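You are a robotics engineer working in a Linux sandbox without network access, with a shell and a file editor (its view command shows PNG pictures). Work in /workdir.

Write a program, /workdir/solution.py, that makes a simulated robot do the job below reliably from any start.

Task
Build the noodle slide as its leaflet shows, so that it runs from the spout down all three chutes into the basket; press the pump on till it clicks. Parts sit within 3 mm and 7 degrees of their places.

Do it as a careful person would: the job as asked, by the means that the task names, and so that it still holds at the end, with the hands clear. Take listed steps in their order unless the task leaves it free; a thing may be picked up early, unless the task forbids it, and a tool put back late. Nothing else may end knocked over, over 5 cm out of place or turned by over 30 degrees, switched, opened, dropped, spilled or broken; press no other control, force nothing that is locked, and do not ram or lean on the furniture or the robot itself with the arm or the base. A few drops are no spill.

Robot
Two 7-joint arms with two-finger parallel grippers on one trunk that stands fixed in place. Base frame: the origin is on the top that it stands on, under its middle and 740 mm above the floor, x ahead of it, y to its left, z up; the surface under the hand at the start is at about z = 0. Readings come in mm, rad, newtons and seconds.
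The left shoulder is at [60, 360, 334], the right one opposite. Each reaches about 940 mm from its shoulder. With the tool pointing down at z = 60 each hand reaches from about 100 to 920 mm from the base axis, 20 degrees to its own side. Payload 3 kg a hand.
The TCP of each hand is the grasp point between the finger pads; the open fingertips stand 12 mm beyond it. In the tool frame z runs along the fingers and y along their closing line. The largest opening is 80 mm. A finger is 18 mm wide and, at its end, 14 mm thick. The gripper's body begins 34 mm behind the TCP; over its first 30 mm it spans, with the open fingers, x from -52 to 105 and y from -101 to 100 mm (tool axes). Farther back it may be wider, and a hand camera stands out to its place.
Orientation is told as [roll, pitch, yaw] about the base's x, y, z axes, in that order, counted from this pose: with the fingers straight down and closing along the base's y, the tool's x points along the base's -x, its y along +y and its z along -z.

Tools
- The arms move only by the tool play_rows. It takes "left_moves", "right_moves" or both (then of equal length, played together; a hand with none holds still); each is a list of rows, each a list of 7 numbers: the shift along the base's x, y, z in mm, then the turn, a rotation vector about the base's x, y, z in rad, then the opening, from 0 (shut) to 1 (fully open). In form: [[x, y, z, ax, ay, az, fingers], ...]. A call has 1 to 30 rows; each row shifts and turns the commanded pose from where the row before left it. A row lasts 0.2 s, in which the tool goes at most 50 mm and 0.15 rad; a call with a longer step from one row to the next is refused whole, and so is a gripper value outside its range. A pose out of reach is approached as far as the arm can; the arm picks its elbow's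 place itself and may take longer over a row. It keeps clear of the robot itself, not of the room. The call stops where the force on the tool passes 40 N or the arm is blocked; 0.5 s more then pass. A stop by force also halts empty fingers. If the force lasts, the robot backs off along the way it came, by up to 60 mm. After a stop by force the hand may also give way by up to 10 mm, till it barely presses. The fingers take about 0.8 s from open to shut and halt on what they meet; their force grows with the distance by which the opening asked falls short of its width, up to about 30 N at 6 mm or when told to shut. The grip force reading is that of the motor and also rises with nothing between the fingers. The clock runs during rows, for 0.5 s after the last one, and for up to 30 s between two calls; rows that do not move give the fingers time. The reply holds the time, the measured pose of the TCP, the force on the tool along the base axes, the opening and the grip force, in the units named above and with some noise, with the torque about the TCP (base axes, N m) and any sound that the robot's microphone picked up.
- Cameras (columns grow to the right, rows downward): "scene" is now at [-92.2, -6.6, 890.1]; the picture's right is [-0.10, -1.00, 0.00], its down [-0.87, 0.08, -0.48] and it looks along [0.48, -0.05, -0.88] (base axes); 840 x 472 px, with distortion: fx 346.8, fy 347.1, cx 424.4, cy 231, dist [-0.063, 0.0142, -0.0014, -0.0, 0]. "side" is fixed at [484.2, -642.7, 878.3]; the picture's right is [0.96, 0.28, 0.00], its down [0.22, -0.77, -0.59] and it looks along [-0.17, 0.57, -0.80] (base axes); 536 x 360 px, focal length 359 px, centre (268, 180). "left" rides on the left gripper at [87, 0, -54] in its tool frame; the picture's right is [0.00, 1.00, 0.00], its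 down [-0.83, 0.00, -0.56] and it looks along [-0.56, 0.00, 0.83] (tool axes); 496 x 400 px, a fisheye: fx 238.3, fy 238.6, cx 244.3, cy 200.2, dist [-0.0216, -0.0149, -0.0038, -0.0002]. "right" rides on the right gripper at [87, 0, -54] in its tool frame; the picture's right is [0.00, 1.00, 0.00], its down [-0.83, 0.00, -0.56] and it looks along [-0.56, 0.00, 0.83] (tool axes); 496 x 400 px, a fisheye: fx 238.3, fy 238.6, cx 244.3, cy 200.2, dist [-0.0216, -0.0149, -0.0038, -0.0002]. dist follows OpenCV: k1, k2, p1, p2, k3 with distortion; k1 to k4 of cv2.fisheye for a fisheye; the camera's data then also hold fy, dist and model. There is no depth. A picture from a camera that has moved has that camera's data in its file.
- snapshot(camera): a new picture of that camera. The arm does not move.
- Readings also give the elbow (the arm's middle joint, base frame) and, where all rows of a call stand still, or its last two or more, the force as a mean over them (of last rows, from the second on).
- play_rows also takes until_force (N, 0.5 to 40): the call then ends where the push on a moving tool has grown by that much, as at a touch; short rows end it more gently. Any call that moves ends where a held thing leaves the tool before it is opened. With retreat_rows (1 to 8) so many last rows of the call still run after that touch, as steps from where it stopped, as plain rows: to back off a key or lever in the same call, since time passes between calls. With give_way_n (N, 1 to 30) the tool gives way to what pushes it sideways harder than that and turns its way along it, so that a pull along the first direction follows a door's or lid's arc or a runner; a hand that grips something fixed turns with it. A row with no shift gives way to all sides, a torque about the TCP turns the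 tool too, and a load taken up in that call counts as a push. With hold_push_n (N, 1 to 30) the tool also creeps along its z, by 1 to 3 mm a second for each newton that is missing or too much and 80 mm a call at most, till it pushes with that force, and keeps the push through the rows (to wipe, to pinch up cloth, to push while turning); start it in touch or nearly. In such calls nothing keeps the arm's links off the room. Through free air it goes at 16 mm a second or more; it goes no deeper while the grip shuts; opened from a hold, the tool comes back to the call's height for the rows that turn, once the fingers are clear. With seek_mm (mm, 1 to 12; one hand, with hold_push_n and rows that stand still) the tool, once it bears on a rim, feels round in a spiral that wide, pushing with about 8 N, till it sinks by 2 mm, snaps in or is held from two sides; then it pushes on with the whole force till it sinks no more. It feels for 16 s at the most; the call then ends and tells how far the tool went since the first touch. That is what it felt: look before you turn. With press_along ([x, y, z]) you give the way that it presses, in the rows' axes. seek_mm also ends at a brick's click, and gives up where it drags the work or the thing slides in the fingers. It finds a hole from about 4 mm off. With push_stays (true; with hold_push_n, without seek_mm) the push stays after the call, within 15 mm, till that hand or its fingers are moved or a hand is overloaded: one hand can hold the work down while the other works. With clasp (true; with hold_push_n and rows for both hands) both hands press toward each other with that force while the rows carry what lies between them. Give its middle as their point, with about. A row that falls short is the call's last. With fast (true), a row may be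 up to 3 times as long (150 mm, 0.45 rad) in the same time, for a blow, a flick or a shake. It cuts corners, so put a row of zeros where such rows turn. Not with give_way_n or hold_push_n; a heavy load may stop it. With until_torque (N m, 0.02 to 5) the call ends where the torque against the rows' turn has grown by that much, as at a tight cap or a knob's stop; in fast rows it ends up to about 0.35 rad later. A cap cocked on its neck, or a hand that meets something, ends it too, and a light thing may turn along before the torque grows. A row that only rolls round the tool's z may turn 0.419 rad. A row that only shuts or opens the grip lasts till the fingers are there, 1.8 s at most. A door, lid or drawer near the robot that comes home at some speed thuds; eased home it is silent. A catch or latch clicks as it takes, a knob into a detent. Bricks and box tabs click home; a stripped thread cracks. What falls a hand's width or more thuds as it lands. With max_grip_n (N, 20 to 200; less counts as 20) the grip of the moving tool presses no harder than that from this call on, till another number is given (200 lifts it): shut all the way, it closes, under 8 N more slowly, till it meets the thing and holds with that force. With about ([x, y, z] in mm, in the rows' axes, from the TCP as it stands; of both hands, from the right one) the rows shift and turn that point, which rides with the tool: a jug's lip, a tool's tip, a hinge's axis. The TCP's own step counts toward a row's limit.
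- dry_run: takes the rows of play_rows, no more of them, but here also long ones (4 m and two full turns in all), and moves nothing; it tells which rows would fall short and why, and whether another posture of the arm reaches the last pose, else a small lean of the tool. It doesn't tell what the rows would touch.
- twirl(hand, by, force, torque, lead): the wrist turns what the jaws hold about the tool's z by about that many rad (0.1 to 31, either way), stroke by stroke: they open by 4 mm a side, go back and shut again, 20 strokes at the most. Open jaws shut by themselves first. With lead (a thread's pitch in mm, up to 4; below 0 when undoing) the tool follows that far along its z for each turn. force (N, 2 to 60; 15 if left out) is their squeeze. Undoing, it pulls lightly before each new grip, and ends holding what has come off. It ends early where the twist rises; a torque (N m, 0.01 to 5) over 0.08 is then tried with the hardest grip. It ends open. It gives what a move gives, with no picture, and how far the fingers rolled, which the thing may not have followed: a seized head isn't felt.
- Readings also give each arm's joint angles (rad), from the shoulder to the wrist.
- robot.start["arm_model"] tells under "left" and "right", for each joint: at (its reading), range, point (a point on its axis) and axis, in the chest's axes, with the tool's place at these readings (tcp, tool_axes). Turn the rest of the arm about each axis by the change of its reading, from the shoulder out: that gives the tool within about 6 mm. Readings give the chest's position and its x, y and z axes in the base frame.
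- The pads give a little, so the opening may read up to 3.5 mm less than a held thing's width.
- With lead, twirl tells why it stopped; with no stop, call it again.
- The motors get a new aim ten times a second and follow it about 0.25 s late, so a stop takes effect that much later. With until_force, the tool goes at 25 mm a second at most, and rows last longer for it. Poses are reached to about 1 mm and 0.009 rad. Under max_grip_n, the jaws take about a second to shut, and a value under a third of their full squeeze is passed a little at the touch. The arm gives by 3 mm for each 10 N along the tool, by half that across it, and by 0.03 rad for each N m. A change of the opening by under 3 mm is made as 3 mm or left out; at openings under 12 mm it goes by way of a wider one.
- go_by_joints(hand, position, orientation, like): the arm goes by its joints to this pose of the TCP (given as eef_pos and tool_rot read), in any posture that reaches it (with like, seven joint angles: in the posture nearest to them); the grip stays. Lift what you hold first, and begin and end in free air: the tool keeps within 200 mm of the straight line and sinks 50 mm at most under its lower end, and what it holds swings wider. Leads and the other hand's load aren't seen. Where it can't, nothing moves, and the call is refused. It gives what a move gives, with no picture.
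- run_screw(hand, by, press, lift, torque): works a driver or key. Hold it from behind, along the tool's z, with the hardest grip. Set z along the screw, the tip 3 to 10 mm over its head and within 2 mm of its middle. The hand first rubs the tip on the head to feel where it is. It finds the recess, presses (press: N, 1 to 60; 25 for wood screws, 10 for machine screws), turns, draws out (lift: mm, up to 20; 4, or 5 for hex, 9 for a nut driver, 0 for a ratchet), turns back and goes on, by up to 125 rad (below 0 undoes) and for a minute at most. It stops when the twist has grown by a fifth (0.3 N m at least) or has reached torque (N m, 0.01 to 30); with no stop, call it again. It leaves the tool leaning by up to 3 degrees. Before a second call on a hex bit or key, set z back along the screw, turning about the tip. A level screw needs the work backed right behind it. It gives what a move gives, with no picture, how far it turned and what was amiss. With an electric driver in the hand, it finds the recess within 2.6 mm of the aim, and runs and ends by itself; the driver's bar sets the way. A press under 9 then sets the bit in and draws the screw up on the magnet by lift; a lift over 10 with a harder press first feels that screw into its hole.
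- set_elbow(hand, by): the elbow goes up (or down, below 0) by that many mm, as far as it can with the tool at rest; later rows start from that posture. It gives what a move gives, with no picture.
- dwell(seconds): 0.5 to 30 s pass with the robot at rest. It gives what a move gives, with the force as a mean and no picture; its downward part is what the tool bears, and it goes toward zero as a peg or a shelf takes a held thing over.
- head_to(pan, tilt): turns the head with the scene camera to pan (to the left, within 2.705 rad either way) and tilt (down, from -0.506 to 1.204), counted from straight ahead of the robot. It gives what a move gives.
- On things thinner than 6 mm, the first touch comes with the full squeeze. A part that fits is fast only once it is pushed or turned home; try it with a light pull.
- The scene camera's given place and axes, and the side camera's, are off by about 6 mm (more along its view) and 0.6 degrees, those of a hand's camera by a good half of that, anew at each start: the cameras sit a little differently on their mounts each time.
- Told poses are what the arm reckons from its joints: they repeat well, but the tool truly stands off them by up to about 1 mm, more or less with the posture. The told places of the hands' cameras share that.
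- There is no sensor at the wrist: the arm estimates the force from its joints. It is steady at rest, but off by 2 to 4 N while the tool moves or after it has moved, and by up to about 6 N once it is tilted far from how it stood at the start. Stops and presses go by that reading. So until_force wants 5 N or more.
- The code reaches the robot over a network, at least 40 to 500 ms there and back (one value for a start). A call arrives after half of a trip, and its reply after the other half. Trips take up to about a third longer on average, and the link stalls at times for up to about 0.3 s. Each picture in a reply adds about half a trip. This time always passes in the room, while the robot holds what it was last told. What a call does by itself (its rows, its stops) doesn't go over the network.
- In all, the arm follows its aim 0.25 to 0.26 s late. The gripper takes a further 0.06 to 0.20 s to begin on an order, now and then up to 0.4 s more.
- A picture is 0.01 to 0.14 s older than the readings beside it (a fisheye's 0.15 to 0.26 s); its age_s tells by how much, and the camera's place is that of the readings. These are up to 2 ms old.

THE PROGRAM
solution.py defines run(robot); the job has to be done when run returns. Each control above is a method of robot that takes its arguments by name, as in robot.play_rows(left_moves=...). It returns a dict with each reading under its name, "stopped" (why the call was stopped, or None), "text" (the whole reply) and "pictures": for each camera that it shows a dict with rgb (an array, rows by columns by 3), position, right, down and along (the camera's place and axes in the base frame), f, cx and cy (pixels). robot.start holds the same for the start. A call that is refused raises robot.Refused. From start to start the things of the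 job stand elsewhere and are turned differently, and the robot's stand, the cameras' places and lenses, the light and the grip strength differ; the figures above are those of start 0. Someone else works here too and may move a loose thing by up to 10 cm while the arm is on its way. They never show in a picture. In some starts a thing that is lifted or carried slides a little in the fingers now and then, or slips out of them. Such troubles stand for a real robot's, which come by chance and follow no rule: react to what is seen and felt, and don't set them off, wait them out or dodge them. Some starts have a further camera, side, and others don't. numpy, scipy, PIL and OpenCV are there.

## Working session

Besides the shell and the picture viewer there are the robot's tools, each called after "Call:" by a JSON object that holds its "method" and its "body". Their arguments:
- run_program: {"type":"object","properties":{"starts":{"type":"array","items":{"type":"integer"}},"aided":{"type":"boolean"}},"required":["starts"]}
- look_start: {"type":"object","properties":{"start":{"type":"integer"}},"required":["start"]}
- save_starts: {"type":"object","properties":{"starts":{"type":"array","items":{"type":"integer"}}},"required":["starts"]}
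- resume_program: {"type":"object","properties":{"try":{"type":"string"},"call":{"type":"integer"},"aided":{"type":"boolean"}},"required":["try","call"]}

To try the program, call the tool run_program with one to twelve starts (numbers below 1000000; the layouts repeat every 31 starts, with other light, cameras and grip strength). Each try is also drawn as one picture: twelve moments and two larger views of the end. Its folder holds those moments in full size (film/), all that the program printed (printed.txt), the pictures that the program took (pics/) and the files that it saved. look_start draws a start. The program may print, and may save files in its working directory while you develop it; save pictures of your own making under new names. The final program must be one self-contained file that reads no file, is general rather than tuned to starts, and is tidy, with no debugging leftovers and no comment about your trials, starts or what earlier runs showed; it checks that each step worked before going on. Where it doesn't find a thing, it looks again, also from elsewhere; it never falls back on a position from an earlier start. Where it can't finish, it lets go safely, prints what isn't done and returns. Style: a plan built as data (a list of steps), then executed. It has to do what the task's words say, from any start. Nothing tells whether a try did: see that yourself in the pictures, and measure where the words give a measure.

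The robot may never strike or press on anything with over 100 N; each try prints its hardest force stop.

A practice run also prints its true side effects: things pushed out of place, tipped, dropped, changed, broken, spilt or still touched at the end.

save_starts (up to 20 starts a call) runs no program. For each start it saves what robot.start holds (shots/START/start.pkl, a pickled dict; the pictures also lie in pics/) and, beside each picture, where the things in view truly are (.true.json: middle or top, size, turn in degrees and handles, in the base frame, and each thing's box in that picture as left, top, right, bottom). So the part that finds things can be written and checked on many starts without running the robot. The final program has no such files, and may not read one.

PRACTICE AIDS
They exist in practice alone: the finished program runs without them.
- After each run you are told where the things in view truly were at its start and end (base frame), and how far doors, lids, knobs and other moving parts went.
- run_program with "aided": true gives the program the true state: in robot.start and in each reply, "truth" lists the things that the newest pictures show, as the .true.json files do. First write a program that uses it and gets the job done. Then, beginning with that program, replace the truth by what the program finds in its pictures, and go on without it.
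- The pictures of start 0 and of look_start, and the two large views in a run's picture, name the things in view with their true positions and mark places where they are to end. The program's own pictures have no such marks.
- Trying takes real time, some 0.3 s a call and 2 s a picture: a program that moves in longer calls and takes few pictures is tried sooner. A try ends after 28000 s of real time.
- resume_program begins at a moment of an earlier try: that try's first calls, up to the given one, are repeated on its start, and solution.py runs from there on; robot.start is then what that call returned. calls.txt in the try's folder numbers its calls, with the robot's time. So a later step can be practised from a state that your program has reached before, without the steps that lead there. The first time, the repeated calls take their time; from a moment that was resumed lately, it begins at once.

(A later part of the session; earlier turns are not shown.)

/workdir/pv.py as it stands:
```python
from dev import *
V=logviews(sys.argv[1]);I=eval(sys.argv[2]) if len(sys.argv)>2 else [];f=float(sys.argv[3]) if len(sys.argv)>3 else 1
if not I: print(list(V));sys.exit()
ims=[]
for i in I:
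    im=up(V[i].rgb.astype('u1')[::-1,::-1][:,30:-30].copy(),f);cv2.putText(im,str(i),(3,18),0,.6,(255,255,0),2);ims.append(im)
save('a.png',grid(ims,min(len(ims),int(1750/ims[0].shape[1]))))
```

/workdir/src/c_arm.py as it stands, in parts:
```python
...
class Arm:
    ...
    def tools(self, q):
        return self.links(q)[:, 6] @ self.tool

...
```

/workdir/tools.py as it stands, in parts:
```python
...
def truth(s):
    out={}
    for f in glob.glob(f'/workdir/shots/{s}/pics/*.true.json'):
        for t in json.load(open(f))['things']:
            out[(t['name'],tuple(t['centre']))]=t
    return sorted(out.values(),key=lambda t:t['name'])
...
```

```bash
cd /workdir && cat src/j_shop.py src/k_work.py src/l_job.py
```

```text
# ---------------------------------------------------------------------------
# What is known about the workplace, and how the hands get about in it
# ---------------------------------------------------------------------------

HIGH = 400.0            # a hand at this height is well above everything
UNSEEN_TOP = 170.0      # no part stands higher on the table than this
PARTS_REACH = 560.0     # the parts lie up to this far to either side of the basin


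@dataclass
class Hold:
    hand: str
    part: Thing
    grasp: Grasp


def viewpoint(target, distance, yaw, elevation):
    """The tool pose from which the hand's camera looks at a point."""
    tool = turn(Z, yaw) @ turn(Y, elevation - 56) @ FINGERS_DOWN
    camera = tool @ CAMERA_ON_TOOL
    return shift(np.asarray(target) - camera[:3, 2] * distance - place_of(camera)) @ tool


class Shop:
    def __init__(self, rig):
        self.rig = rig
        self.basin = None
        self.scenery, self.loose = [], []
        self.stacks = {site: [] for site in (*POSTS, "ring")}
        self.floor = UNSEEN_TOP
        self.hold = None
        self.failed = {hand: [] for hand in SIDE}

    @property
    def middle(self):
        return self.basin.middle[1] if self.basin else 0.0

    @property
    def built(self):
        return [part for stack in self.stacks.values() for part in stack]

    def things(self, *without):
        return [thing for thing in (self.basin, *self.scenery, *self.built, *self.loose, self.hold and self.hold.part)
                if thing is not None and thing not in without]

    def stance(self, hand):
        stance = Stance(hand, self.rig.tool(hand), self.rig.posture(hand), self.rig.width(hand))
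        if self.hold and self.hold.hand == hand:
            stance.load = load_of(self.hold.part.kind, self.hold.grasp)
        return stance

    def resting(self, hand):
        tool = shift(380, SIDE[hand] * max(450, SIDE[hand] * self.middle + 420), 450) @ FINGERS_DOWN
        return Stance(hand, tool, self.rig.arms[hand].postures(tool, (0.0,))[0][0, 0])

    def room(self, hand, without=None, other=None):
        bounds = np.array([[-300, min(-620, self.middle - 620)], [780, self.middle + 640]])
        things = self.things(without, self.hold and self.hold.part)
        return Room(self.rig, hand, things, other or self.stance(OTHER[hand]), bounds, self.floor)

    # Moving

    def go(self, hand, poses):
        stopped = self.rig.play(hand, [*poses, poses[-1]])["stopped"]
        distance, angle = gap_between(self.rig.tool(hand), poses[-1])
        if stopped or distance > 5 or angle > 3:
            raise Trouble(f"the {hand} hand ended {distance:.0f} mm and {angle:.0f} degrees short ({stopped})")

    def climb(self, hand):
        stance = self.stance(hand)
        if stance.tool[2, 3] < HIGH - 10:
            way = self.room(hand).ascent(stance, HIGH)
            self.rig.play(hand, way[0] if way else evenly([stance.tool, raised(stance.tool, HIGH - stance.tool[2, 3])]))
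            if self.rig.tool(hand)[2, 3] < HIGH - 70:
                raise Trouble(f"the {hand} hand can't get up")

    def rest(self, hand):
        resting = self.resting(hand)
        if max(gap_between(self.rig.tool(hand), resting.tool)) > 8:
            self.climb(hand)
            self.rig.jump(hand, resting.tool, resting.q)

    def travel(self, hand, goal, q):
        """Brings a hand to a pose, if there is a clear way. An empty one takes up the posture q on the way."""
        room, stance = self.room(hand), self.stance(hand)
        way = room.path(stance, goal, q)
        if not len(stance.load) and (way is None or np.abs(way[1].q - q).max() > 0.4):
            above = room.ascent(Stance(hand, goal, q, stance.opening), HIGH)
            if above:
                self.climb(hand)
                self.rig.jump(hand, above[0][-1], above[1])
                way = [*above[0][::-1], goal], None
        if way:
            self.go(hand, way[0])
        return way is not None

    # Looking

    def look_from(self, hand, *viewpoints):
        """Pictures from the viewpoints, or from near them, as far as the hand can get there."""
        views = []
        for target, distance, yaw, elevation in viewpoints:
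            room, stance = self.room(hand), self.stance(hand)
            for swing in (0, 20, -20, 40, -40, 70, -70):
                tool = viewpoint(target, distance, yaw + swing, elevation)
                postures = room.postures(tool, stance.opening, stance.q)
                if postures and room.is_clear(stance, [tool], ROOMY) and self.travel(hand, tool, postures[0][1]):
                    views.append(self.rig.look(hand))
                    break
        return views

    def look_over(self, hand):
        """Pictures of the basin and of the table on this hand's side of it."""
        side, centre = SIDE[hand], place_of(self.basin.pose)
        y = centre[1] + side * 310
        views = self.look_from(
            hand, (centre, 320, -75 * side, 60), (centre + 60 * X, 380, 0, 75), (centre, 320, 50 * side, 60),
            ((350, y + 50 * side, 20), 340, 60 * side, 58), ((430, y, 20), 340, 0, 62),
            ((300, y, 20), 380, 0, 90), ((330, y, 20), 340, -150 * side, 60))
        self.rest(hand)
        return views

    def find_basin(self):
        for pan, aside in ((0.25, 0), (0.0, 150), (0.55, 150), (-0.4, 0)):
            for hand in SIDE:
                tool = shift(-aside, 0, aside / 2) @ self.resting(hand).tool
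                self.climb(hand)
                self.rig.jump(hand, tool, self.rig.arms[hand].postures(tool, (0.0,))[0][0, 0])
            self.rig.call("head_to", pan=pan, tilt=1.1)
            found = find(BASIN, [self.rig.look("scene")], [], (200, -300), (520, 450), 1)
            if found:
                return found[0]
        raise Trouble("the basin is not to be seen")

    def survey(self):
        """Finds the basin, the leaflet and the parts, and how the hands' cameras sit on their mounts."""
        self.basin = self.find_basin()
        centre = place_of(self.basin.pose)
        for hand in SIDE:
            self.rest(hand)
        views = [view for hand in SIDE for view in self.look_over(hand)]
        self.basin = best_fit(BASIN, [self.basin.pose, self.basin.pose @ turn(Z, 180)], views, [], (14, 10, 7, 5))[1]
        self.calibrate(views, (8, 6, 4, 3, 2, 2))
        self.scenery = find(LEAFLET, views, self.things(), (500, centre[1] - 250), (750, centre[1] + 250), 1)
        self.take_stock(views)
        for hand, side in SIDE.items():
            views += self.look_from(hand, *((centre + 30 * Z, 170, yaw * side, 65) for yaw in (-80, 30)))
            self.rest(hand)
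        self.calibrate(views, (3, 2, 2))

    def calibrate(self, views, reaches):
        fit([self.basin], views, self.things(self.basin), reaches, upright_tie(self.basin, 0, 0.02),
            [self.rig.mounts[hand] for hand in SIDE])
        note("basin", self.basin.pose, likeness(self.basin, views, []), *self.rig.mounts.values())  #DEV

    def missing(self, kind):
        return kind.count - sum(thing.kind is kind for thing in self.things())

    def take_stock(self, views):
        """Drops the loose parts that the views show to be gone, and looks in them for all that are missing."""
        for part in list(self.loose):
            close, others = nearest_views(views, part.middle, 5), self.things(part)
            if sum(not hidden_by(others, view.eye, part.middle[None])[0] for view in close) > 1:
                score, seen = best_fit(part.kind, [part.pose], close, others, (3, 2, 2))
                if score < CONVINCING or np.linalg.norm(seen.middle - part.middle) > 3:
                    note("gone", part.kind.name, part.pose, score)  #DEV
                    self.loose.remove(part)
        low, high = (100, self.middle - PARTS_REACH), (630, self.middle + PARTS_REACH)
        for kind in filter(self.missing, PARTS):
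            for part in find(kind, views, self.things(), low, high, self.missing(kind)):
                self.loose.append(part)
                self.refine(part, part.views)
        self.floor = FLOOR

    def look_again(self, place):
        """Finds out what has moved near a place; where a part stays missing, goes over the whole table."""
        self.floor = UNSEEN_TOP
        hand = "left" if place[1] > self.middle else "right"
        self.rest(OTHER[hand])
        self.climb(hand)
        side, target = SIDE[hand], (max(place[0], 260), place[1], 20)
        self.take_stock(self.look_from(hand, (target, 320, -110 * side, 62), (target, 330, -40 * side, 60),
                                       (target, 330, 0, 85), (target, 330, 45 * side, 62)))
        if any(map(self.missing, PARTS)):
            self.floor = UNSEEN_TOP
            self.take_stock(self.look_over(hand) + self.look_over(OTHER[hand]))

    def refine(self, part, views):
        others = self.things(part)
        fit([part], views, others, (3, 2))
        if part.kind.top:
            settle_peg(part, views, others)
        fit([part], views, others, (2, 2))
        note(part.kind.name, part.pose, likeness(part, views, others))  #DEV

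    def sight_basin(self, view):
        """Follows the basin, and what is built on it, to where the view shows it."""
        seen = Thing(BASIN, self.basin.pose)
        guess = upright(*place_of(seen.pose)[:2], 0, yaw_of(seen.pose))
        others = self.things(self.basin)
        fit([seen], [view], others, (5, 3, 2, 2), {seen: (guess, stiffness(guess, guess, [20, 20, 0.7, 0.15, 0.15, 10]))})
        score = likeness(seen, [view], others)
        note("   basin seen", inv(self.basin.pose) @ seen.pose, score)  #DEV
        if score < CONVINCING:
            raise Trouble("the basin is not where it was")
        move = seen.pose @ inv(self.basin.pose)
        for thing in (self.basin, *self.built):
            thing.pose = move @ thing.pose

    def sight_loose(self, part, view):
        """Follows a loose part to where the view shows it."""
        others, before = self.things(part), part.pose
        seen = Thing(part.kind, before)
        fit([seen], [view], others, (8, 5, 3, 2), {seen: (before, stiffness(before, before, [3] * 3 + [5] * 3))})
        score = likeness(seen, [view], others)
        note("   loose seen", inv(before) @ seen.pose, score)  #DEV
        if score < CONVINCING or np.linalg.norm(seen.middle - part.middle) > 4:
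            raise Trouble(f"the {part.kind.name} is not where it was")
        part.pose, part.views = seen.pose, [view, *part.views[:5]]
        self.refine(part, part.views)

    def sight_held(self, *views):
        """Finds how the part now sits in the fingers. Tells whether it is seen there."""
        hold, tool = self.hold, self.rig.tool(self.hold.hand)
        part, others = hold.part, self.things(hold.part)
        before = tool @ inv(hold.grasp.tool)
        pads, tried = tool @ shift(0, 0, PAD_MIDDLE), []
        for sunk, pitch in itertools.product((0, 6, 12), (0, 12, -12, 28, -28)):
            seen = Thing(part.kind, raised(pads @ turn(Y, pitch) @ inv(pads) @ before, -sunk))
            for reaches in ((8, 5, 3), (2, 2)):
                fit([seen], views, others, reaches, {seen: (seen.pose, stiffness(seen.pose, pads, [2, 0.5, 2, 1, 3, 3]))})
                if part.kind.top and len(reaches) > 2:
                    settle_peg(seen, views, others)
            tried.append((likeness(seen, views, others), seen.pose))
            if len(tried) == 1 and tried[0][0] > 1.7 * CONVINCING and np.linalg.norm(seen.middle - apply(before, part.kind.mesh.middle)) < 2:
                break
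        score, part.pose = max(tried, key=lambda entry: entry[0])
        note("   held seen", inv(tool) @ part.pose @ inv(before) @ tool, score, len(tried))  #DEV
        if score > CONVINCING:
            hold.grasp = Grasp(inv(part.pose) @ tool, hold.grasp.width, 0.0)
        return score > CONVINCING

    def sight_placed(self, part, seat, view):
        """Finds a part that stands free over its seat, at any height on the peg. Tells whether it is seen there."""
        others, tried = self.things(part), []
        for height in (0, 4, 8, 12):
            seen = Thing(part.kind, raised(seat, height))
            fit([seen], [view], others, (5, 4, 3, 2, 2), {seen: (seen.pose, stiffness(seen.pose, seen.pose, [0.5, 0.5, 3, 1, 1, 3]))})
            tried.append((likeness(seen, [view], others), seen.pose))
        score, part.pose = max(tried, key=lambda entry: entry[0])
        note("   placed", inv(seat) @ part.pose, score, np.array([t[0] * 100 for t in tried]).round())  #DEV
        return score > CONVINCING

    def seats(self, step):
        """The poses in which the step's part is in its place."""
        if step.site == "ring":
            return [self.basin.pose @ shift(*RING, BASIN_FLOOR) @ turn(Z, yaw) for yaw in range(0, 360, 30)]
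        stack = self.stacks[step.site]
        top = stack[-1].pose @ shift(0, 0, stack[-1].kind.top) if stack else self.basin.pose @ shift(*POSTS[step.site][1:], POST_TOP)
        return [top @ turn(Z, heading) for heading in step.headings]


# ---------------------------------------------------------------------------
# Taking, passing and fitting parts
# ---------------------------------------------------------------------------

@dataclass
class Step:
    kind: Kind
    site: str
    headings: tuple = (0, 90, 180, 270)     # degrees from the basin's x axis that the part may face
    clicks: bool = False


class Builder:
    def __init__(self, shop):
        self.shop, self.rig = shop, shop.rig

    def planner(self, part, step):
        return Planner(self.shop, part, self.shop.seats(step))

    def travel(self, hand, goal, q):
        if not self.shop.travel(hand, goal, q):
            raise Trouble(f"the {hand} hand finds no clear way")

    def choose(self, step):
        parts = [part for part in self.shop.loose if part.kind is step.kind]
        for part in sorted(parts, key=lambda part: tilt_of(part.pose) // 10 * 1000 + np.linalg.norm(part.middle - self.shop.basin.middle)):
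            pick = self.planner(part, step).best_pick(SIDE)
            if pick:
                return part, pick
        raise Trouble(f"no {step.kind.name} can be taken")

    def grip(self, hand, part, grasp):
        """Goes in from the stand-off and shuts the fingers on the part."""
        tool = part.pose @ grasp.tool
        self.rig.slide(hand, backed(tool, STAND_OFF - 10))
        stopped = self.rig.slide(hand, tool, 5, until_force=10)
        if stopped:
            raise Trouble(f"the fingers met something on their way to the {part.kind.name}")
        self.rig.fingers(hand, 0)
        note("   gripped", part.kind.name, self.rig.width(hand), inv(tool) @ self.rig.tool(hand), self.rig.force(hand))  #DEV
        if abs(self.rig.width(hand) - grasp.width + 1) > 4:
            raise Trouble(f"the fingers missed the {part.kind.name}")

    def take(self, step):
        part, pick = self.choose(step)
        hand = pick.hand
        self.shop.rest(OTHER[hand])
        for _ in range(3):
            note("pick", hand, part.pose, part.pose @ pick.grasp.tool, pick.grasp.lean)  #DEV
            before, planned = part.pose, part.pose @ pick.grasp.tool
            self.rig.fingers(hand, pick.grasp.width + LEEWAY)
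            self.travel(hand, backed(planned, STAND_OFF), pick.q)
            self.shop.sight_loose(part, self.rig.look(hand))
            pick = self.planner(part, step).best_pick([hand], planned)
            if pick is None:
                raise Trouble(f"the {part.kind.name} can't be taken")
            if gap_between(part.pose @ pick.grasp.tool, planned)[1] < 20:
                break
        self.travel(hand, backed(part.pose @ pick.grasp.tool, STAND_OFF), pick.q)
        self.grip(hand, part, pick.grasp)
        self.shop.loose.remove(part)
        self.shop.hold = Hold(hand, part, Grasp(inv(part.pose) @ self.rig.tool(hand), pick.grasp.width, 0))
        self.rig.slide(hand, raised(self.rig.tool(hand), LIFT), 5, until_force=15)
        self.check_hold()

    def check_hold(self):
        hold = self.shop.hold
        view = self.rig.look(hold.hand)
        if not self.shop.sight_held(view):
            raise Trouble(f"the {hold.part.kind.name} is not in the fingers as it should be")
        return view

    def let_go(self, hand, width):
        self.rig.fingers(hand, width + LEEWAY)

    def hand_over(self, plan):
        hold, taker = self.shop.hold, plan.taker.hand
        giver, part = hold.hand, hold.part
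        self.shop.rest(taker)
        self.travel(giver, plan.meeting @ hold.grasp.tool, plan.giver_q)
        self.rig.fingers(taker, plan.taker.grasp.width + LEEWAY)
        self.travel(taker, backed(plan.meeting @ plan.taker.grasp.tool, STAND_OFF), plan.taker.q)
        before = self.rig.tool(giver) @ inv(hold.grasp.tool)
        self.shop.sight_held(self.rig.look(giver), self.rig.look(taker))
        spin = yaw_of(inv(before) @ part.pose) if part.kind.round_body else 0
        grasp = Grasp(turn(Z, -spin) @ plan.taker.grasp.tool, plan.taker.grasp.width, 0)
        self.grip(taker, part, grasp)
        self.let_go(giver, hold.grasp.width)
        self.shop.hold = Hold(taker, part, Grasp(inv(part.pose) @ self.rig.tool(taker), grasp.width, 0))
        self.rig.slide(giver, backed(self.rig.tool(giver), STAND_OFF), 10)
        self.shop.travel(giver, (resting := self.shop.resting(giver)).tool, resting.q) or self.shop.rest(giver)
        self.check_hold()

    def bring(self, step):
        """Gets the held part over its place."""
        for _ in range(4):
            hold = self.shop.hold
            plan = self.planner(hold.part, step).onward(self.shop.stance(hold.hand), hold.grasp)
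            if plan is None:
                break
            if isinstance(plan, Delivery):
                note("deliver", hold.hand, plan.seat @ hold.grasp.tool)  #DEV
                self.travel(hold.hand, raised(plan.seat @ hold.grasp.tool, HOVER), plan.q)
                return self.shop.sight_basin(self.check_hold())
            note("hand over", plan.meeting @ hold.grasp.tool, plan.meeting @ plan.taker.grasp.tool)  #DEV
            self.hand_over(plan)
        raise Trouble(f"the {step.kind.name} can't be brought to its place")

    def nearest_seat(self, step, part):
        return min(self.shop.seats(step), key=lambda seat: gap_between(seat, part.pose)[1])

    def lower(self, seat):
        """Lets the held part down till it bears. Tells how high over the seat that is."""
        hold = self.shop.hold
        hand, tool = hold.hand, seat @ hold.grasp.tool
        above = raised(tool, PEG_LENGTH + 2)
        self.rig.slide(hand, above, 8)
        self.rig.settle(hand, above)
        self.rig.play(hand, [self.rig.tool(hand)] * 10, hold_push_n=8, press_along=[0, 0, -1])
        note("   lowered", step_between(tool, self.rig.tool(hand)) * [1, 1, 1, 57, 57, 57], self.rig.force(hand))  #DEV
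        return self.rig.tool(hand)[2, 3] - tool[2, 3]

    def slip_on(self, step):
        """Sets the part on the tip of its peg and slackens the fingers, so that it slides home between them."""
        hold = self.shop.hold
        hand, part = hold.hand, hold.part
        seat = self.nearest_seat(step, part)
        for twist in (0, 13, -13, 26, -26, 39, -39, 6, -19, 45) if part.kind is DISH else (0, 5, -5, 0):
            if self.lower(seat @ turn(Z, twist)) < 3:
                return
            self.rig.fingers(hand, hold.grasp.width + 5)
            seen = self.shop.sight_placed(part, seat @ turn(Z, twist), self.rig.look(hand))
            if seen and part.pose[2, 3] - seat[2, 3] < 8:
                return
            self.rig.fingers(hand, 0)
            hold.grasp = Grasp(inv(part.pose) @ self.rig.tool(hand), hold.grasp.width, 0.0) if seen else hold.grasp
            self.rig.slide(hand, raised(self.rig.tool(hand), 5), 3)
            self.shop.sight_basin(self.check_hold())
            seat = min(self.shop.seats(step), key=lambda new: gap_between(new, seat)[1])
        raise Trouble(f"the {part.kind.name} does not go onto its peg")

    def leave(self, step):
        """Lets go, and checks that the part is in its place."""
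        hold = self.shop.hold
        hand, part = hold.hand, hold.part
        self.rig.fingers(hand, hold.grasp.width + LEEWAY)
        self.rig.slide(hand, raised(self.rig.tool(hand), STAND_OFF), 10)
        part.pose = self.nearest_seat(step, part)
        view = self.rig.look(hand)
        self.shop.sight_basin(view)
        self.shop.hold, seat = None, self.nearest_seat(step, part)
        if not self.shop.sight_placed(part, seat, view) or part.pose[2, 3] - seat[2, 3] > 8:
            raise Trouble(f"the {part.kind.name} is not in its place")
        square = yaw_of(self.shop.basin.pose)
        part.pose = upright(*place_of(part.pose)[:2], seat[2, 3], square + wrap(yaw_of(part.pose) - square, 90 if part.kind.top else 360))
        self.shop.stacks[step.site].append(part)

    def recover(self, hand):
        """Takes stock after some trouble."""
        shop, rig = self.shop, self.rig
        hold = shop.hold
        if hold and rig.width(hold.hand) > hold.grasp.width - 4 and rig.asked[hold.hand] == 0:
            raise Trouble("held")
        shop.hold = None
        place = place_of(rig.tool(hand))
        if rig.asked[hand] == 0:
            rig.fingers(hand, 60)
        rig.slide(hand, backed(rig.tool(hand), 30), 10)
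        rig.call("dwell", seconds=2)
        shop.look_again(place)

    def carry_out(self, step):
        for _ in range(3):
            try:
                if not self.shop.hold:
                    self.take(step)
                self.bring(step)
                self.slip_on(step)
                return self.leave(step)
            except Trouble as trouble:
                print(f"{step.kind.name}: {trouble}")
                note("TROUBLE", trouble)  #DEV
                self.recover(self.rig.last_moved)
        raise Trouble(f"the {step.kind.name} is not in its place")


# ---------------------------------------------------------------------------
# The job, in the leaflet's order
# ---------------------------------------------------------------------------

PLAN = [
    Step(DISH, "red post"),
    Step(BASKET, "ring"),
    Step(PUMP, "black post", clicks=True),
    Step(JOINT, "first green post"),
    Step(CHUTE, "first green post", headings=(180,)),
    *[Step(JOINT, "second green post")] * 2,
    Step(CHUTE, "second green post", headings=(-90,)),
    *[Step(JOINT, "third green post")] * 3,
    Step(CHUTE, "third green post", headings=(0,)),
    Step(RISER, "black post"),
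    Step(SPOUT, "black post", headings=(0,)),
]


def run(robot):
    shop = Shop(Rig(robot))
    builder, steps = Builder(shop), list(PLAN)
    try:
        shop.survey()
        dump(shop)  #DEV
        while steps:
            note("STEP", steps[0].kind.name, steps[0].site)  #DEV
            builder.carry_out(steps[0])
            steps.pop(0)
    except Trouble as trouble:
        print("Giving up:", trouble)
        print("Not done:", ", ".join(f"{step.kind.name} ({step.site})" for step in steps))
    for hand in SIDE:
        shop.rest(hand)
```

```bash
cd /workdir && export OMP_NUM_THREADS=1 OPENBLAS_NUM_THREADS=1 && cat runs/013_start11/notes.txt | tail -60; python pv.py 013_start11 "[91,93,101,104]" 1.0; ls runs runs/013_start11 pics
```

```text
51 basin (365.5 93.3 0.0 y-88.5 t0.0) 0.33 <0.0 0.0 0.0|0.0 0.0 0.0> <0.2 -5.5 -0.7|0.1 0.1 -0.1> <2.9 -1.1 -0.7|0.0 -0.2 -0.1>
51 basket (475.4 -124.5 7.4 y-19.1 t5.0) 0.22
51 dish (236.5 -196.3 6.5 y-1.9 t1.7) 0.27
51 pump (253.3 -116.7 27.0 y-172.4 t90.1) 0.36
51 spout (233.9 275.8 6.2 y8.1 t0.1) 0.36
51 chute (341.1 373.3 7.6 y-91.7 t0.4) 0.41
51 chute (208.5 435.7 8.0 y-13.4 t2.3) 0.39
51 chute (493.4 473.5 8.5 y-76.6 t2.5) 0.38
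51 joint (369.0 -199.5 7.2 y-161.5 t0.2) 0.35
51 joint (350.6 -113.9 7.7 y-74.5 t0.1) 0.35
51 joint (462.7 -224.5 7.3 y-143.5 t0.4) 0.34
51 joint (238.0 -292.2 6.7 y-154.1 t0.3) 0.34
51 joint (399.7 -320.6 7.1 y166.5 t0.4) 0.34
51 joint (351.7 -321.5 7.2 y-174.1 t0.2) 0.34
51 riser (455.4 -299.6 8.2 y0.2 t0.6) 0.26
65 basin (365.4 93.5 0.0 y-88.5 t0.0) 0.32 <0.0 0.0 0.0|0.0 0.0 0.0> <0.2 -3.9 0.2|0.3 0.1 -0.1> <2.8 -0.6 -0.8|0.1 -0.2 -0.1>
65 STEP dish red post
65 pick left (236.5 -196.3 6.5 y-1.9 t1.7) (236.2 -197.3 42.4 y-106.9 t1.7) 0.00
69    loose seen <0.4 0.9 3.9|-0.8 0.7 -0.6> 0.38
69 TROUBLE the dish is not where it was
79 gone spout (233.9 275.8 6.2 y8.1 t0.1) 0.28
79 spout (235.3 270.3 9.3 y99.6 t18.7) 0.28
81 pick left (236.5 -196.3 6.5 y-1.9 t1.7) (236.2 -197.3 42.4 y-106.9 t1.7) 0.00
85    loose seen <0.2 1.5 3.2|-0.8 0.7 -0.1> 0.37
85 dish (236.4 -196.9 7.3 y-0.9 t0.5) 0.27
89    gripped dish 51.40 <0.6 0.2 -1.7|-0.0 0.0 0.2> [1.0 0.5 -0.6]
91    held seen <1.9 0.1 -3.1|-0.0 2.5 0.2> 0.29 15
91 deliver left (372.5 122.2 70.7 y-103.6 t2.5)
93    held seen <-0.3 0.1 0.4|0.1 -0.0 0.1> 0.28 1
93    basin seen <0.1 -0.2 0.3|0.0 0.0 0.1> 0.34
99    lowered [0.8 -0.9 15.4 0.3 -0.1 -0.1] [-2.1 2.2 7.6]
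101    placed <-0.2 -0.0 5.6|-0.4 -0.2 0.0> 0.07 [7.0 7.0 6.0 2.0]
104    held seen (-2.7 0.1 14.8 y-0.7 t30.6) 0.10 15
104 TROUBLE the dish is not in the fingers as it should be
116 gone pump (253.3 -116.7 27.0 y-172.4 t90.1) 0.45
116 gone spout (235.3 270.3 9.3 y99.6 t18.7) 0.25
116 dish (358.6 39.5 36.6 y1.5 t0.2) 0.40
116 pump (252.3 -114.4 24.4 y115.0 t88.3) 0.43
116 spout (233.7 276.7 6.7 y8.6 t0.7) 0.37
118 pick right (358.6 39.5 36.6 y1.5 t0.2) (358.6 39.5 34.1 y-24.2 t0.2) 180.00
122    loose seen <1.8 0.2 -4.0|-0.0 -2.1 -0.4> 0.32
122 TROUBLE the dish is not where it was
133 gone chute (208.5 435.7 8.0 y-13.4 t2.3) 0.25
133 chute (208.7 432.9 10.3 y-12.1 t5.5) 0.25
pics:

runs:
003_start0
004_start0
005_start30
006_start6
007_start30
008_start0
008_start14
008_start18
008_start21
008_start23
008_start24
008_start3
008_start9
009_start11
009_start5
010_start5
011_start5
012_start5
013_start11

runs/013_start11:
calls.txt
film
film.png
log.pkl
notes.txt
pics
printed.txt
solution.py
world.pkl
```

View /workdir/start0/pics/000_scene.png

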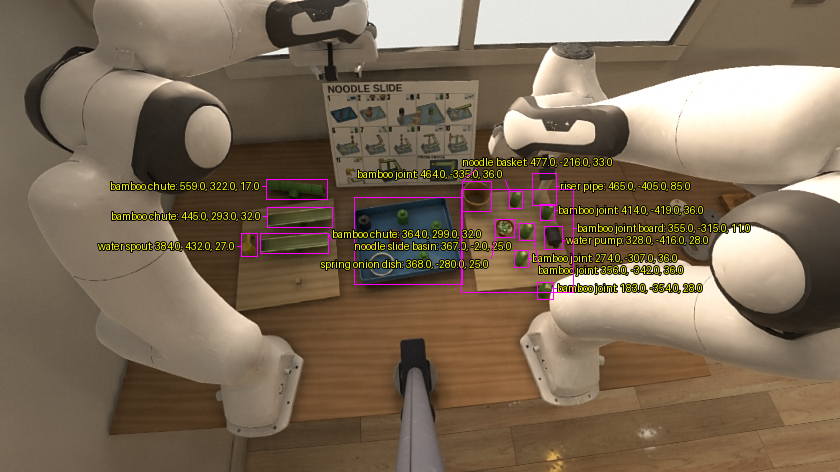

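```bash
cd /workdir && export OMP_NUM_THREADS=1 OPENBLAS_NUM_THREADS=1 && python pv.py 013_start11 "[93,101,104]" 1.3; cat runs/013_start11/printed.txt | tail -40; cat tools.py
```

```text
dish: the dish is not where it was
dish: the dish is not in the fingers as it should be
dish: the dish is not where it was
Giving up: the dish is not in its place
Not done: dish (red post), basket (ring), pump (black post), joint (first green post), chute (first green post), joint (second green post), joint (second green post), chute (second green post), joint (third green post), joint (third green post), joint (third green post), chute (third green post), riser (black post), spout (black post)
calls 135 pics 37 cpu 29 clock [276.3]
import pickle, json, numpy as np, cv2, glob, os
def load(s): return pickle.load(open(f'/workdir/shots/{s}/start.pkl','rb'))
def truth(s):
    out={}
    for f in glob.glob(f'/workdir/shots/{s}/pics/*.true.json'):
        for t in json.load(open(f))['things']:
            out[(t['name'],tuple(t['centre']))]=t
    return sorted(out.values(),key=lambda t:t['name'])
def save(name,img): cv2.imwrite('/workdir/tmp/'+name,img[:,:,::-1] if img.ndim==3 else img)
def grid(ims,n):
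    h=max(i.shape[0] for i in ims); w=max(i.shape[1] for i in ims)
    rows=(len(ims)+n-1)//n
    G=np.zeros((rows*h,n*w,3),np.uint8)
    for k,i in enumerate(ims):
        if i.ndim==2: i=np.dstack([i]*3)
        G[k//n*h:k//n*h+i.shape[0],k%n*w:k%n*w+i.shape[1]]=i
    return G
def up(i,f): return cv2.resize(i,None,fx=f,fy=f,interpolation=cv2.INTER_CUBIC)
from explib import rpy2R
def proj(P,W):
    W=np.asarray(W,float)-P['position']
    x=W@P['right'];y=W@P['down'];z=W@P['along'];k=P.get('dist',np.zeros(5))
    if P.get('model')=='fisheye':
        r=np.hypot(x,y)+1e-9;t=np.arctan2(r,z);t2=t*t
        s=t*(1+t2*(k[0]+t2*(k[1]+t2*(k[2]+t2*k[3]))))/r
        a,b=x*s,y*s
    else:
        a=x/z;b=y/z;r2=a*a+b*b;s=1+r2*(k[0]+r2*(k[1]+r2*k[4]))
        a,b=a*s+2*k[2]*a*b+k[3]*(r2+2*a*a),b*s+k[2]*(r2+2*b*b)+2*k[3]*a*b
    return np.stack([a*P['f']+P['cx'],b*P.get('fy',P['f'])+P['cy']],-1)
def planeview(P,o,u,v,ur,vr,res=.5,step=20,gain=1):
    us=np.arange(ur[0],ur[1],res);vs=np.arange(vr[0],vr[1],res)
    W=o+us[None,:,None]*np.array(u)+vs[:,None,None]*np.array(v)
    m=proj(P,W).astype('f4');im=cv2.remap(P['rgb'],m[...,0],m[...,1],cv2.INTER_CUBIC)
    im=np.clip(im*float(gain),0,255).astype('u1')
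    if step:
      ov=im.copy()
      for a in np.arange(np.ceil(ur[0]/step)*step,ur[1],step):
        c=int((a-ur[0])/res);cv2.line(ov,(c,0),(c,9999),(0,255,255),1);cv2.putText(im,str(int(a)),(c+1,10),0,.35,(255,255,0))
      for a in np.arange(np.ceil(vr[0]/step)*step,vr[1],step):
        c=int((a-vr[0])/res);cv2.line(ov,(0,c),(9999,c),(0,255,255),1);cv2.putText(im,str(int(a)),(1,c-1),0,.35,(255,255,0))
      im=cv2.addWeighted(im,.8,ov,.2,0)
    return im
def log(n): return pickle.load(open(glob.glob(f'/workdir/runs/{n:03d}_*')[0]+'/log.pkl','rb'))
def slog(s):
    f=glob.glob(f'/workdir/runs/008_start{s}/log.pkl') or glob.glob(f'/workdir/runs/00[67]_start{s}/log.pkl')
    return pickle.load(open(f[0],'rb'))[:17]
SURVEYS=[0,3,6,9,14,18,21,23,24,30]
```

View /workdir/tmp/a.png

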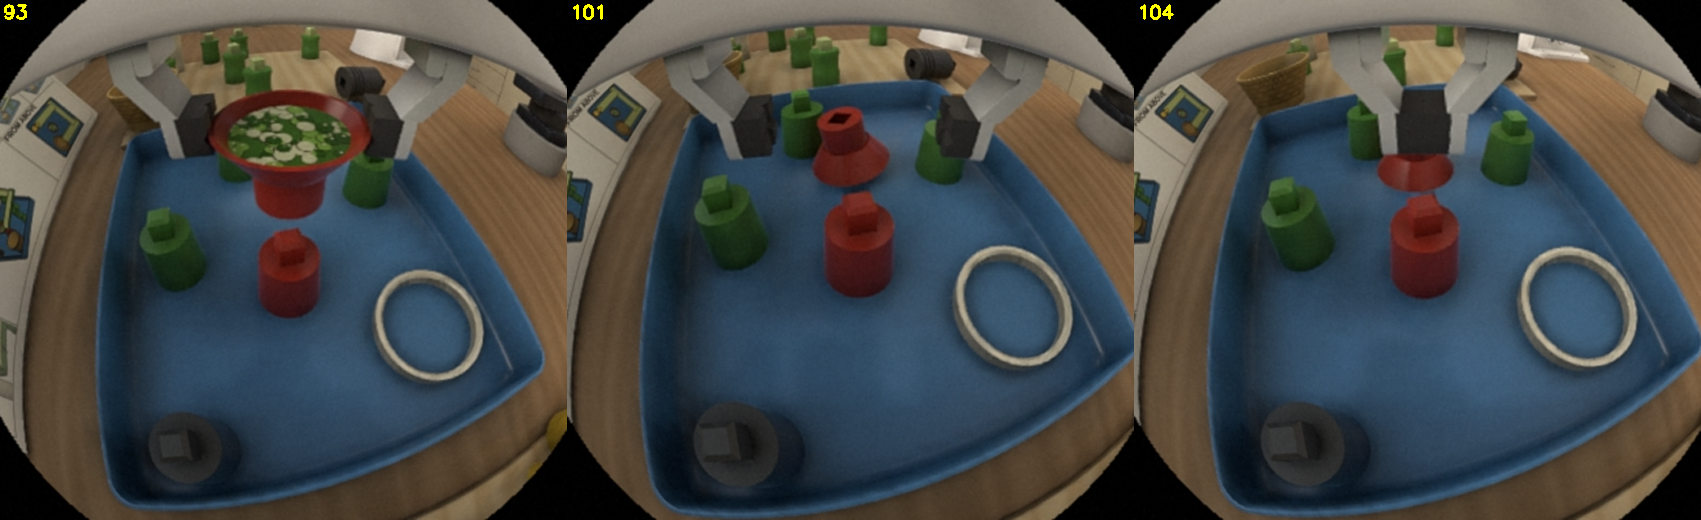

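```bash
cd /workdir && cat e_2.py shapes_dev.py; sed -n 95,104p runs/013_start11/calls.txt | cut -c1-200; ls shots | head -40 | tr '\n' ' '; python - <<'E'
import tools
for t in tools.truth(11): print(t)
E
```

```text
def body(robot):
    rig=resumed(robot);h='right'
    T=rig.tool(h);rig.fingers(h,44);rig.slide(h,raised(T,-12),3);rig.fingers(h,0);T0=rig.tool(h)
    def rep(tag,r,t0):
        print(tag,ps(step_between(T0,rig.tool(h))*[1,1,1,57,57,57]),ps(rig.force(h).round()),r[h+'_wrist_torque'][2],(r['stopped'] or '')[:60])
    for strat in 'EFG':
        for e in ((0,0,0),(1.2,0,0),(0,-1.2,0),(-2.2,0,0),(0,0,3),(0,0,-6),(1,1,-4)):
            rig.slide(h,raised(rig.tool(h),20),5)
            rig.settle(h,nudged(T0,np.r_[e[0],e[1],15,0,0,np.radians(e[2])]));t0=rig.state['time'];T=rig.tool(h)
            if strat=='E': r=rig.play(h,[T]*15,hold_push_n=20)
            if strat=='F': r=rig.play(h,[T]*15,hold_push_n=18,give_way_n=4)
            if strat=='G':
                r=rig.play(h,[T]*8,hold_push_n=4);z=rig.tool(h)[2,3]-T0[2,3];rig.fingers(h,38);rig.slide(h,raised(T0,12),3);rig.look(h);rig.fingers(h,0)
                rig.play(h,[rig.tool(h)]*8,hold_push_n=5);print('at %.1f'%z,end=' ');r=rig.state
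            rep(strat+str(e),r,t0)
            if strat=='G':
                rig.fingers(h,38);rig.settle(h,T0);rig.fingers(h,0);continue
            if rig.tool(h)[2,3]>T0[2,3]+2:
                rig.slide(h,raised(rig.tool(h),8),5);rig.settle(h,raised(T0,15));rig.play(h,[rig.tool(h)]*12,hold_push_n=15)
                if rig.tool(h)[2,3]>T0[2,3]+2: rep('   back',rig.state,0)
            rig.fingers(h,38);rig.settle(h,T0);rig.fingers(h,0);T0=rig.tool(h)
def run(robot): dev_run(robot,body)
from dev import *
def m_basin(p):
    sh=[('blue',tray(p['hx']-p['cr'],p['hy']-p['cr'],[(0,0),(p['cr']-p['tp'],0),(p['cr'],p['h']),(p['cr']-p['w'],p['h']),(p['cr']-p['w']-p['tp'],p['fl'])]))]
    for n,c in(('k','dark'),('r','red'),('g1','green'),('g2','green'),('g3','green')):
        o=np.array([p[n+'u'],p[n+'v'],0])
        sh+=[(c,lathe([(0,p['pf']),(p['pr'],p['pf']),(p['pr'],p['ph']),(0,p['ph'])])+o),(c,peg(p['ph'],p['pg'],p['pl'])+o)]
    a=np.radians(np.arange(-90,271,30))
    sh.append(('white',lathe(np.c_[p['rr']+p['rt']*np.cos(a),p['rz']+p['rt']*np.sin(a)],24)+[p['rux'],p['rvx'],0]))
    return Mesh(*sh,spacing=4)
PB=dict(hx=135,hy=110,cr=12,tp=1,h=30,w=2.5,fl=4,pf=4,pr=15,ph=36,pg=6,pl=14,rr=32,rt=2.5,rz=7,ku=-107,kv=69,ru=-29,rv=7,g1u=39,g1v=-69,g2u=90,g2v=17,g3u=4,g3v=69,rux=-72,rvx=-64)
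def overlay(view,things,f=2,crop=None):
    im=up(np.clip(view.rgb,0,255).astype('u1'),f);allp=[]
    for t in things:
        e=match_edges(view,t,[o for o in things if o is not t],2)
        if e is None: continue
        P=(view.pixels(e.points)+.5)*f-.5;allp.append(P)
        for (x,y),o,m in zip(P,e.offset,e.merit):
            cv2.circle(im,(int(round(x)),int(round(y))),1,(0,255,255) if abs(o)<.8 and m>.15 else (255,0,255),-1)
    if crop:
        c=(view.pixels(crop[0].middle)*f).astype(int);r=crop[1]*f
        im=cv2.getRectSubPix(im,(2*r,2*r),(float(c[0]),float(c[1])))
    return im[::-1,::-1].copy()
def fitshape(maker,p,free,groups,reaches,colour,lam=1.,mounts=()):
    """groups: (things,views,others,tie function) ; solves shape parameters with poses"""
    for reach in reaches:
        base=maker(p);kind=Kind('x',colour,base)
        D=[]
        for k in free:
            m2=maker({**p,k:p[k]+.05})
            d,i=cKDTree(m2.edge_points).query(base.edge_points);dd=(m2.edge_points[i]-base.edge_points)/.05;dd[d>.2]=0;D.append(dd)
        D=np.array(D);tree=cKDTree(base.edge_points);n=len(free);G=len(groups)+len(mounts)
        Js=[];O=[];W=[];H0=np.eye(n+6*G)*1e-2;g0=np.zeros(n+6*G);H0[:n,:n]=np.eye(n)*lam
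        for gi,(t,views,others,tie) in enumerate(groups):
            t.kind=kind
            for v in views:
                e=match_edges(v,t,others,reach)
                if e is None: continue
                idx=tree.query(apply(inv(t.pose),e.points))[1]
                J=np.zeros((len(idx),n+6*G));J[:,:n]=np.einsum('knj,nj->nk',D[:,idx],e.across@t.pose[:3,:3])
                J[:,n+6*gi:n+6*gi+6]=np.hstack([e.across,np.cross(e.points-place_of(t.pose),e.across)])
                for k,mo in enumerate(mounts,len(groups)):
                    if mo is v.mount:
                        ax=v.pose[:3,:3];J[:,n+6*k:n+6*k+6]=-np.hstack([e.across@ax,np.cross(e.points-v.eye,e.across)@ax])
                Js.append(J);O.append(e.offset);W.append(e.merit*e.length/max(1,e.length.sum()/250))
            s=slice(n+6*gi,n+6*gi+6);H0[s,s]+=np.diag([0,0,0,100,100,100.])
            if tie: gs,st=tie(t);H0[s,s]+=st;g0[s]=st@step_between(t.pose,gs)
        for k,mo in enumerate(mounts,len(groups)):
            s=slice(n+6*k,n+6*k+6);st=stiffness(mo,mo,[3]*3+[.4]*3);H0[s,s]+=st;g0[s]=st@step_between(mo,np.eye(4))
        J,o,w0=map(np.concatenate,(Js,O,W));st=np.zeros(n+6*G)
        for tol in(.7,.4,.25):
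            w=w0/(1+((o-J@st)/(tol*reach))**2);st=np.linalg.solve(J.T@(J*w[:,None])+H0,J.T@(w*o)+g0)
        for i,k in enumerate(free): p[k]=float(p[k]+st[i])
        for gi,g in enumerate(groups): g[0].pose=nudged(g[0].pose,st[n+6*gi:n+6*gi+6])
        for k,mo in enumerate(mounts,len(groups)): mo[:]=mo@nudged(np.eye(4),st[n+6*k:n+6*k+6])
    print('rms',np.sqrt(np.sum(w*o*o)/w.sum()),'inl',np.sum(w0*(np.abs(o)<.5))/w0.sum())
    for g in groups: g[0].kind=Kind('x',colour,maker(p))
    print({k:round(v,2) for k,v in p.items()})
def stand(z,sz=.02,sxy=1e3): 
    def f(t):
        g=upright(*place_of(t.pose)[:2],z,yaw_of(t.pose));return g,stiffness(t.pose,g,[sxy,sxy,sz,.01,.01,1e3])
    return f
def tri(views,pix):
    A=np.zeros((3,3));b=np.zeros(3)
    for v,p in zip(views,pix):
        r=v.rays(np.array([p],float))[0];M=np.eye(3)-np.outer(r,r);A+=M;b+=M@v.eye
    return np.linalg.solve(A,b)

def pinned(g,s=(.3,.3,.02,.01,.01,.3)): return lambda t:(g,stiffness(t.pose,g,s))
def mstr(m): return step_between(np.eye(4),m)*[1,1,1,57.3,57.3,57.3]
def m_chute(p):
    S=shift(0,0,p['zc'])@turn(Y,p['sl'])
    a=np.radians(np.linspace(180,360,13));arc=np.c_[np.zeros(13),np.cos(a),np.sin(a)]
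    def strip(*rows): return apply(S,np.stack(rows))
    R,r,x0,x1,t=p['R'],p['r'],p['x0'],p['x1'],p['t']
    return Mesh(('green',apply(S,trough(x0,x1,R,r))),
        ('green',apply(S@turn(Y,90),lathe([(0,x0),(R-.5,x0),(R-.5,x0+t),(0,x0+t)],12,(-90,90)))),
        ('green',lathe([(0,0),(p['br'],0),(p['br'],p['zc']-R+1),(0,p['zc']-R+1)])),spacing=3)
PC=dict(zc=44.5,sl=3,R=20,r=17,x0=-88,x1=88,t=3,br=13)
def m_joint(p):
    return Mesh(('green',lathe([(0,0),(p['r'],0),(p['r'],p['z1']),(p['R'],p['z1']+1),(p['R'],p['h']),(0,p['h'])])),('pale',peg(p['h'],p['pg'],p['pl'])))
PJ=dict(r=14,R=15,z1=36,h=42,pg=6,pl=14)
def m_pump(p):
    return Mesh(('dark',lathe([(0,0),(p['r'],0),(p['r'],p['z1']),(p['r2'],p['h']),(0,p['h'])])),('dark',peg(p['h'],p['pg'],p['pl'])))
PP=dict(r=20,z1=42,r2=18,h=45,pg=6,pl=14)
def m_dish(p):
    return Mesh(('red',lathe([(0,0),(p['r'],0),(p['r'],p['z1']),(p['R'],p['z2']),(p['R'],p['h']),(p['R']-p['w'],p['h']),(p['ri'],p['zi'])])),('any',lathe([(p['ri'],p['zi']),(0,p['zi'])])))
PD=dict(r=13,z1=16,R=27,z2=32,h=34,w=2,ri=21,zi=29)
def m_basket(p):
    return Mesh(('straw',lathe([(0,0),(p['r'],0),(p['R1'],p['z1']),(p['R'],p['z1']),(p['R'],p['h']),(p['R']-p['w'],p['h']),(p['r']-2,2),(0,2)],32)))
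PK=dict(r=27,R1=39,z1=47,R=41,h=50,w=3)
def m_riser(p):
    return Mesh(('any',lathe([(0,0),(p['r'],0),(p['r'],p['h']),(0,p['h'])])),('white',peg(p['h'],p['pg'],p['pl'])))
PR=dict(r=12,h=140,pg=6,pl=14)
def m_spout(p):
    return Mesh(('yellow',lathe([(0,0),(p['r'],0),(p['r'],p['z1']),(p['r2'],p['h']),(0,p['h'])])),
      ('yellow',apply(shift(0,0,p['az'])@turn(Y,90),lathe([(0,10),(p['ar'],10),(p['ar'],p['nx']),(0,p['nx'])],12))),
      ('yellow',lathe([(0,p['nz']),(p['nr'],p['nz']),(p['nr'],p['nt']-3),(p['nr']-3,p['nt']),(0,p['nt'])],12)+[p['nx'],0,0]))
PS=dict(r=14,z1=33,r2=11,h=36,az=27,ar=5,nx=44,nz=12,nr=6,nt=33)
MO=pickle.load(open('mounts.pkl','rb'))
def crop(v,ths,r=None,size=330,gain=1.3):
    t=ths[0];c=v.pixels(t.middle);r=r or int(t.kind.mesh.radius*1.25*v.focal[0]/np.linalg.norm(t.middle-v.eye))+4;f=size/(2*r)
    A=np.array([[f,0,size/2-f*c[0]],[0,f,size/2-f*c[1]]])
    im=cv2.warpAffine(np.clip(v.rgb*gain,0,255).astype('u1'),A,(size,size),flags=cv2.INTER_CUBIC)
    for t in ths:
        e=match_edges(v,t,[o for o in ths if o is not t],2)
        if e is None: continue
        for (x,y),o,m in zip(v.pixels(e.points)@A[:,:2].T+A[:,2],e.offset,e.merit):
            cv2.circle(im,(int(round(x)),int(round(y))),1,(0,255,255) if abs(o)<.8 and m>.12 else (255,0,255),-1)
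    return im[::-1,::-1].copy()
def m_leaf(p):
    sec=np.array([[0,p['y0'],p['z0']],[0,p['y1'],p['z1']],[0,p['y1']+2,p['z1']-1],[0,p['y0']+2,p['z0']-1],[0,p['y0'],p['z0']]])[::-1]
    core=np.tile(sec[:4].mean(0),(5,1))
    return Mesh(('white',np.stack([core-X*p['w'],sec-X*p['w'],sec+X*p['w'],core+X*p['w']])),spacing=8)
PL=dict(w=210,y0=-96,z0=2,y1=45,z1=265)
def m_board(p):
    return Mesh(('any',tray(p['hx'],p['hy'],[(-p['hy'],8),(0,8),(0,0)][::-1])),spacing=8)
95 203.3 s play_rows
96 204.3 s play_rows
97 205.2 s play_rows
98 206.2 s play_rows
99 208.8 s play_rows
100 210.4 s play_rows
101 210.5 s snapshot
102 212.2 s play_rows
103 213.4 s play_rows
104 213.5 s snapshot
0 1 10 11 12 13 14 15 16 17 18 19 2 20 21 22 23 24 25 26 27 28 29 3 30 4 5 6 7 8 9 {'name': 'bamboo chute', 'centre': [207.0, 434.0, 32.0], 'size': [176.0, 40.0, 49.0], 'yaw': -13.0, 'tilt': 0, 'foot_top_z': [8.0, 57.0], 'box': [348, -38, 398, -4]}
{'name': 'bamboo chute', 'centre': [341.0, 374.0, 32.0], 'size': [176.0, 40.0, 49.0], 'yaw': -92.0, 'tilt': 0, 'foot_top_z': [8.0, 57.0], 'box': [286, -31, 417, 32]}
{'name': 'bamboo chute', 'centre': [490.0, 474.0, 32.0], 'size': [176.0, 40.0, 49.0], 'yaw': -76.0, 'tilt': 0, 'foot_top_z': [8.0, 57.0], 'box': [343, 55, 448, 129]}
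{'name': 'bamboo joint', 'centre': [239.0, -292.0, 36.0], 'size': [30.0, 30.0, 56.0], 'yaw': 21.0, 'tilt': 0, 'foot_top_z': [8.0, 64.0]}
{'name': 'bamboo joint', 'centre': [463.0, -224.0, 36.0], 'size': [30.0, 30.0, 56.0], 'yaw': -139.0, 'tilt': 0, 'foot_top_z': [8.0, 64.0], 'box': [16, 87, 41, 115]}
{'name': 'bamboo joint', 'centre': [351.0, -114.0, 36.0], 'size': [30.0, 30.0, 56.0], 'yaw': -74.0, 'tilt': 0, 'foot_top_z': [8.0, 64.0], 'box': [35, 12, 82, 58]}
{'name': 'bamboo joint', 'centre': [369.0, -199.0, 36.0], 'size': [30.0, 30.0, 56.0], 'yaw': 19.0, 'tilt': 0, 'foot_top_z': [8.0, 64.0], 'box': [15, 36, 53, 80]}
{'name': 'bamboo joint', 'centre': [352.0, -321.0, 36.0], 'size': [30.0, 30.0, 56.0], 'yaw': 5.0, 'tilt': 0, 'foot_top_z': [8.0, 64.0]}
{'name': 'bamboo joint', 'centre': [400.0, -320.0, 36.0], 'size': [30.0, 30.0, 56.0], 'yaw': 163.0, 'tilt': 0, 'foot_top_z': [8.0, 64.0], 'box': [6, 73, 22, 98]}
{'name': 'noodle basket', 'centre': [477.0, -124.0, 33.0], 'size': [82.0, 82.0, 50.0], 'yaw': -98.0, 'tilt': 0, 'foot_top_z': [8.0, 58.0], 'box': [28, 62, 83, 128]}
{'name': 'noodle slide basin', 'centre': [366.0, 94.0, 25.0], 'size': [270.0, 220.0, 50.0], 'yaw': -88.0, 'tilt': 0, 'foot_top_z': [0.0, 50.0], 'box': [30, -54, 253, 108]}
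{'name': 'noodle slide leaflet', 'centre': [662.0, 6.0, 133.0], 'size': [420.0, 193.0, 265.0], 'yaw': -88.0, 'tilt': 0, 'foot_top_z': [0.0, 265.0], 'box': [8, 113, 243, 328]}
{'name': 'riser pipe', 'centre': [457.0, -300.0, 85.0], 'size': [24.0, 24.0, 154.0], 'yaw': -91.0, 'tilt': 0, 'foot_top_z': [8.0, 162.0], 'box': [0, 95, 24, 121]}
{'name': 'spring onion dish', 'centre': [238.0, -197.0, 25.0], 'size': [54.0, 54.0, 34.0], 'yaw': 121.0, 'tilt': 0, 'foot_top_z': [8.0, 42.0]}
{'name': 'water pump', 'centre': [225.0, -120.0, 28.0], 'size': [40.0, 40.0, 59.0], 'yaw': -169.0, 'tilt': 90, 'foot_top_z': [8.0, 48.0], 'box': [56, -8, 74, 6]}
{'name': 'water spout', 'centre': [252.0, 279.0, 26.0], 'size': [64.0, 28.0, 36.0], 'yaw': 8.0, 'tilt': 0, 'foot_top_z': [8.0, 44.0], 'box': [276, -52, 294, -40]}
```

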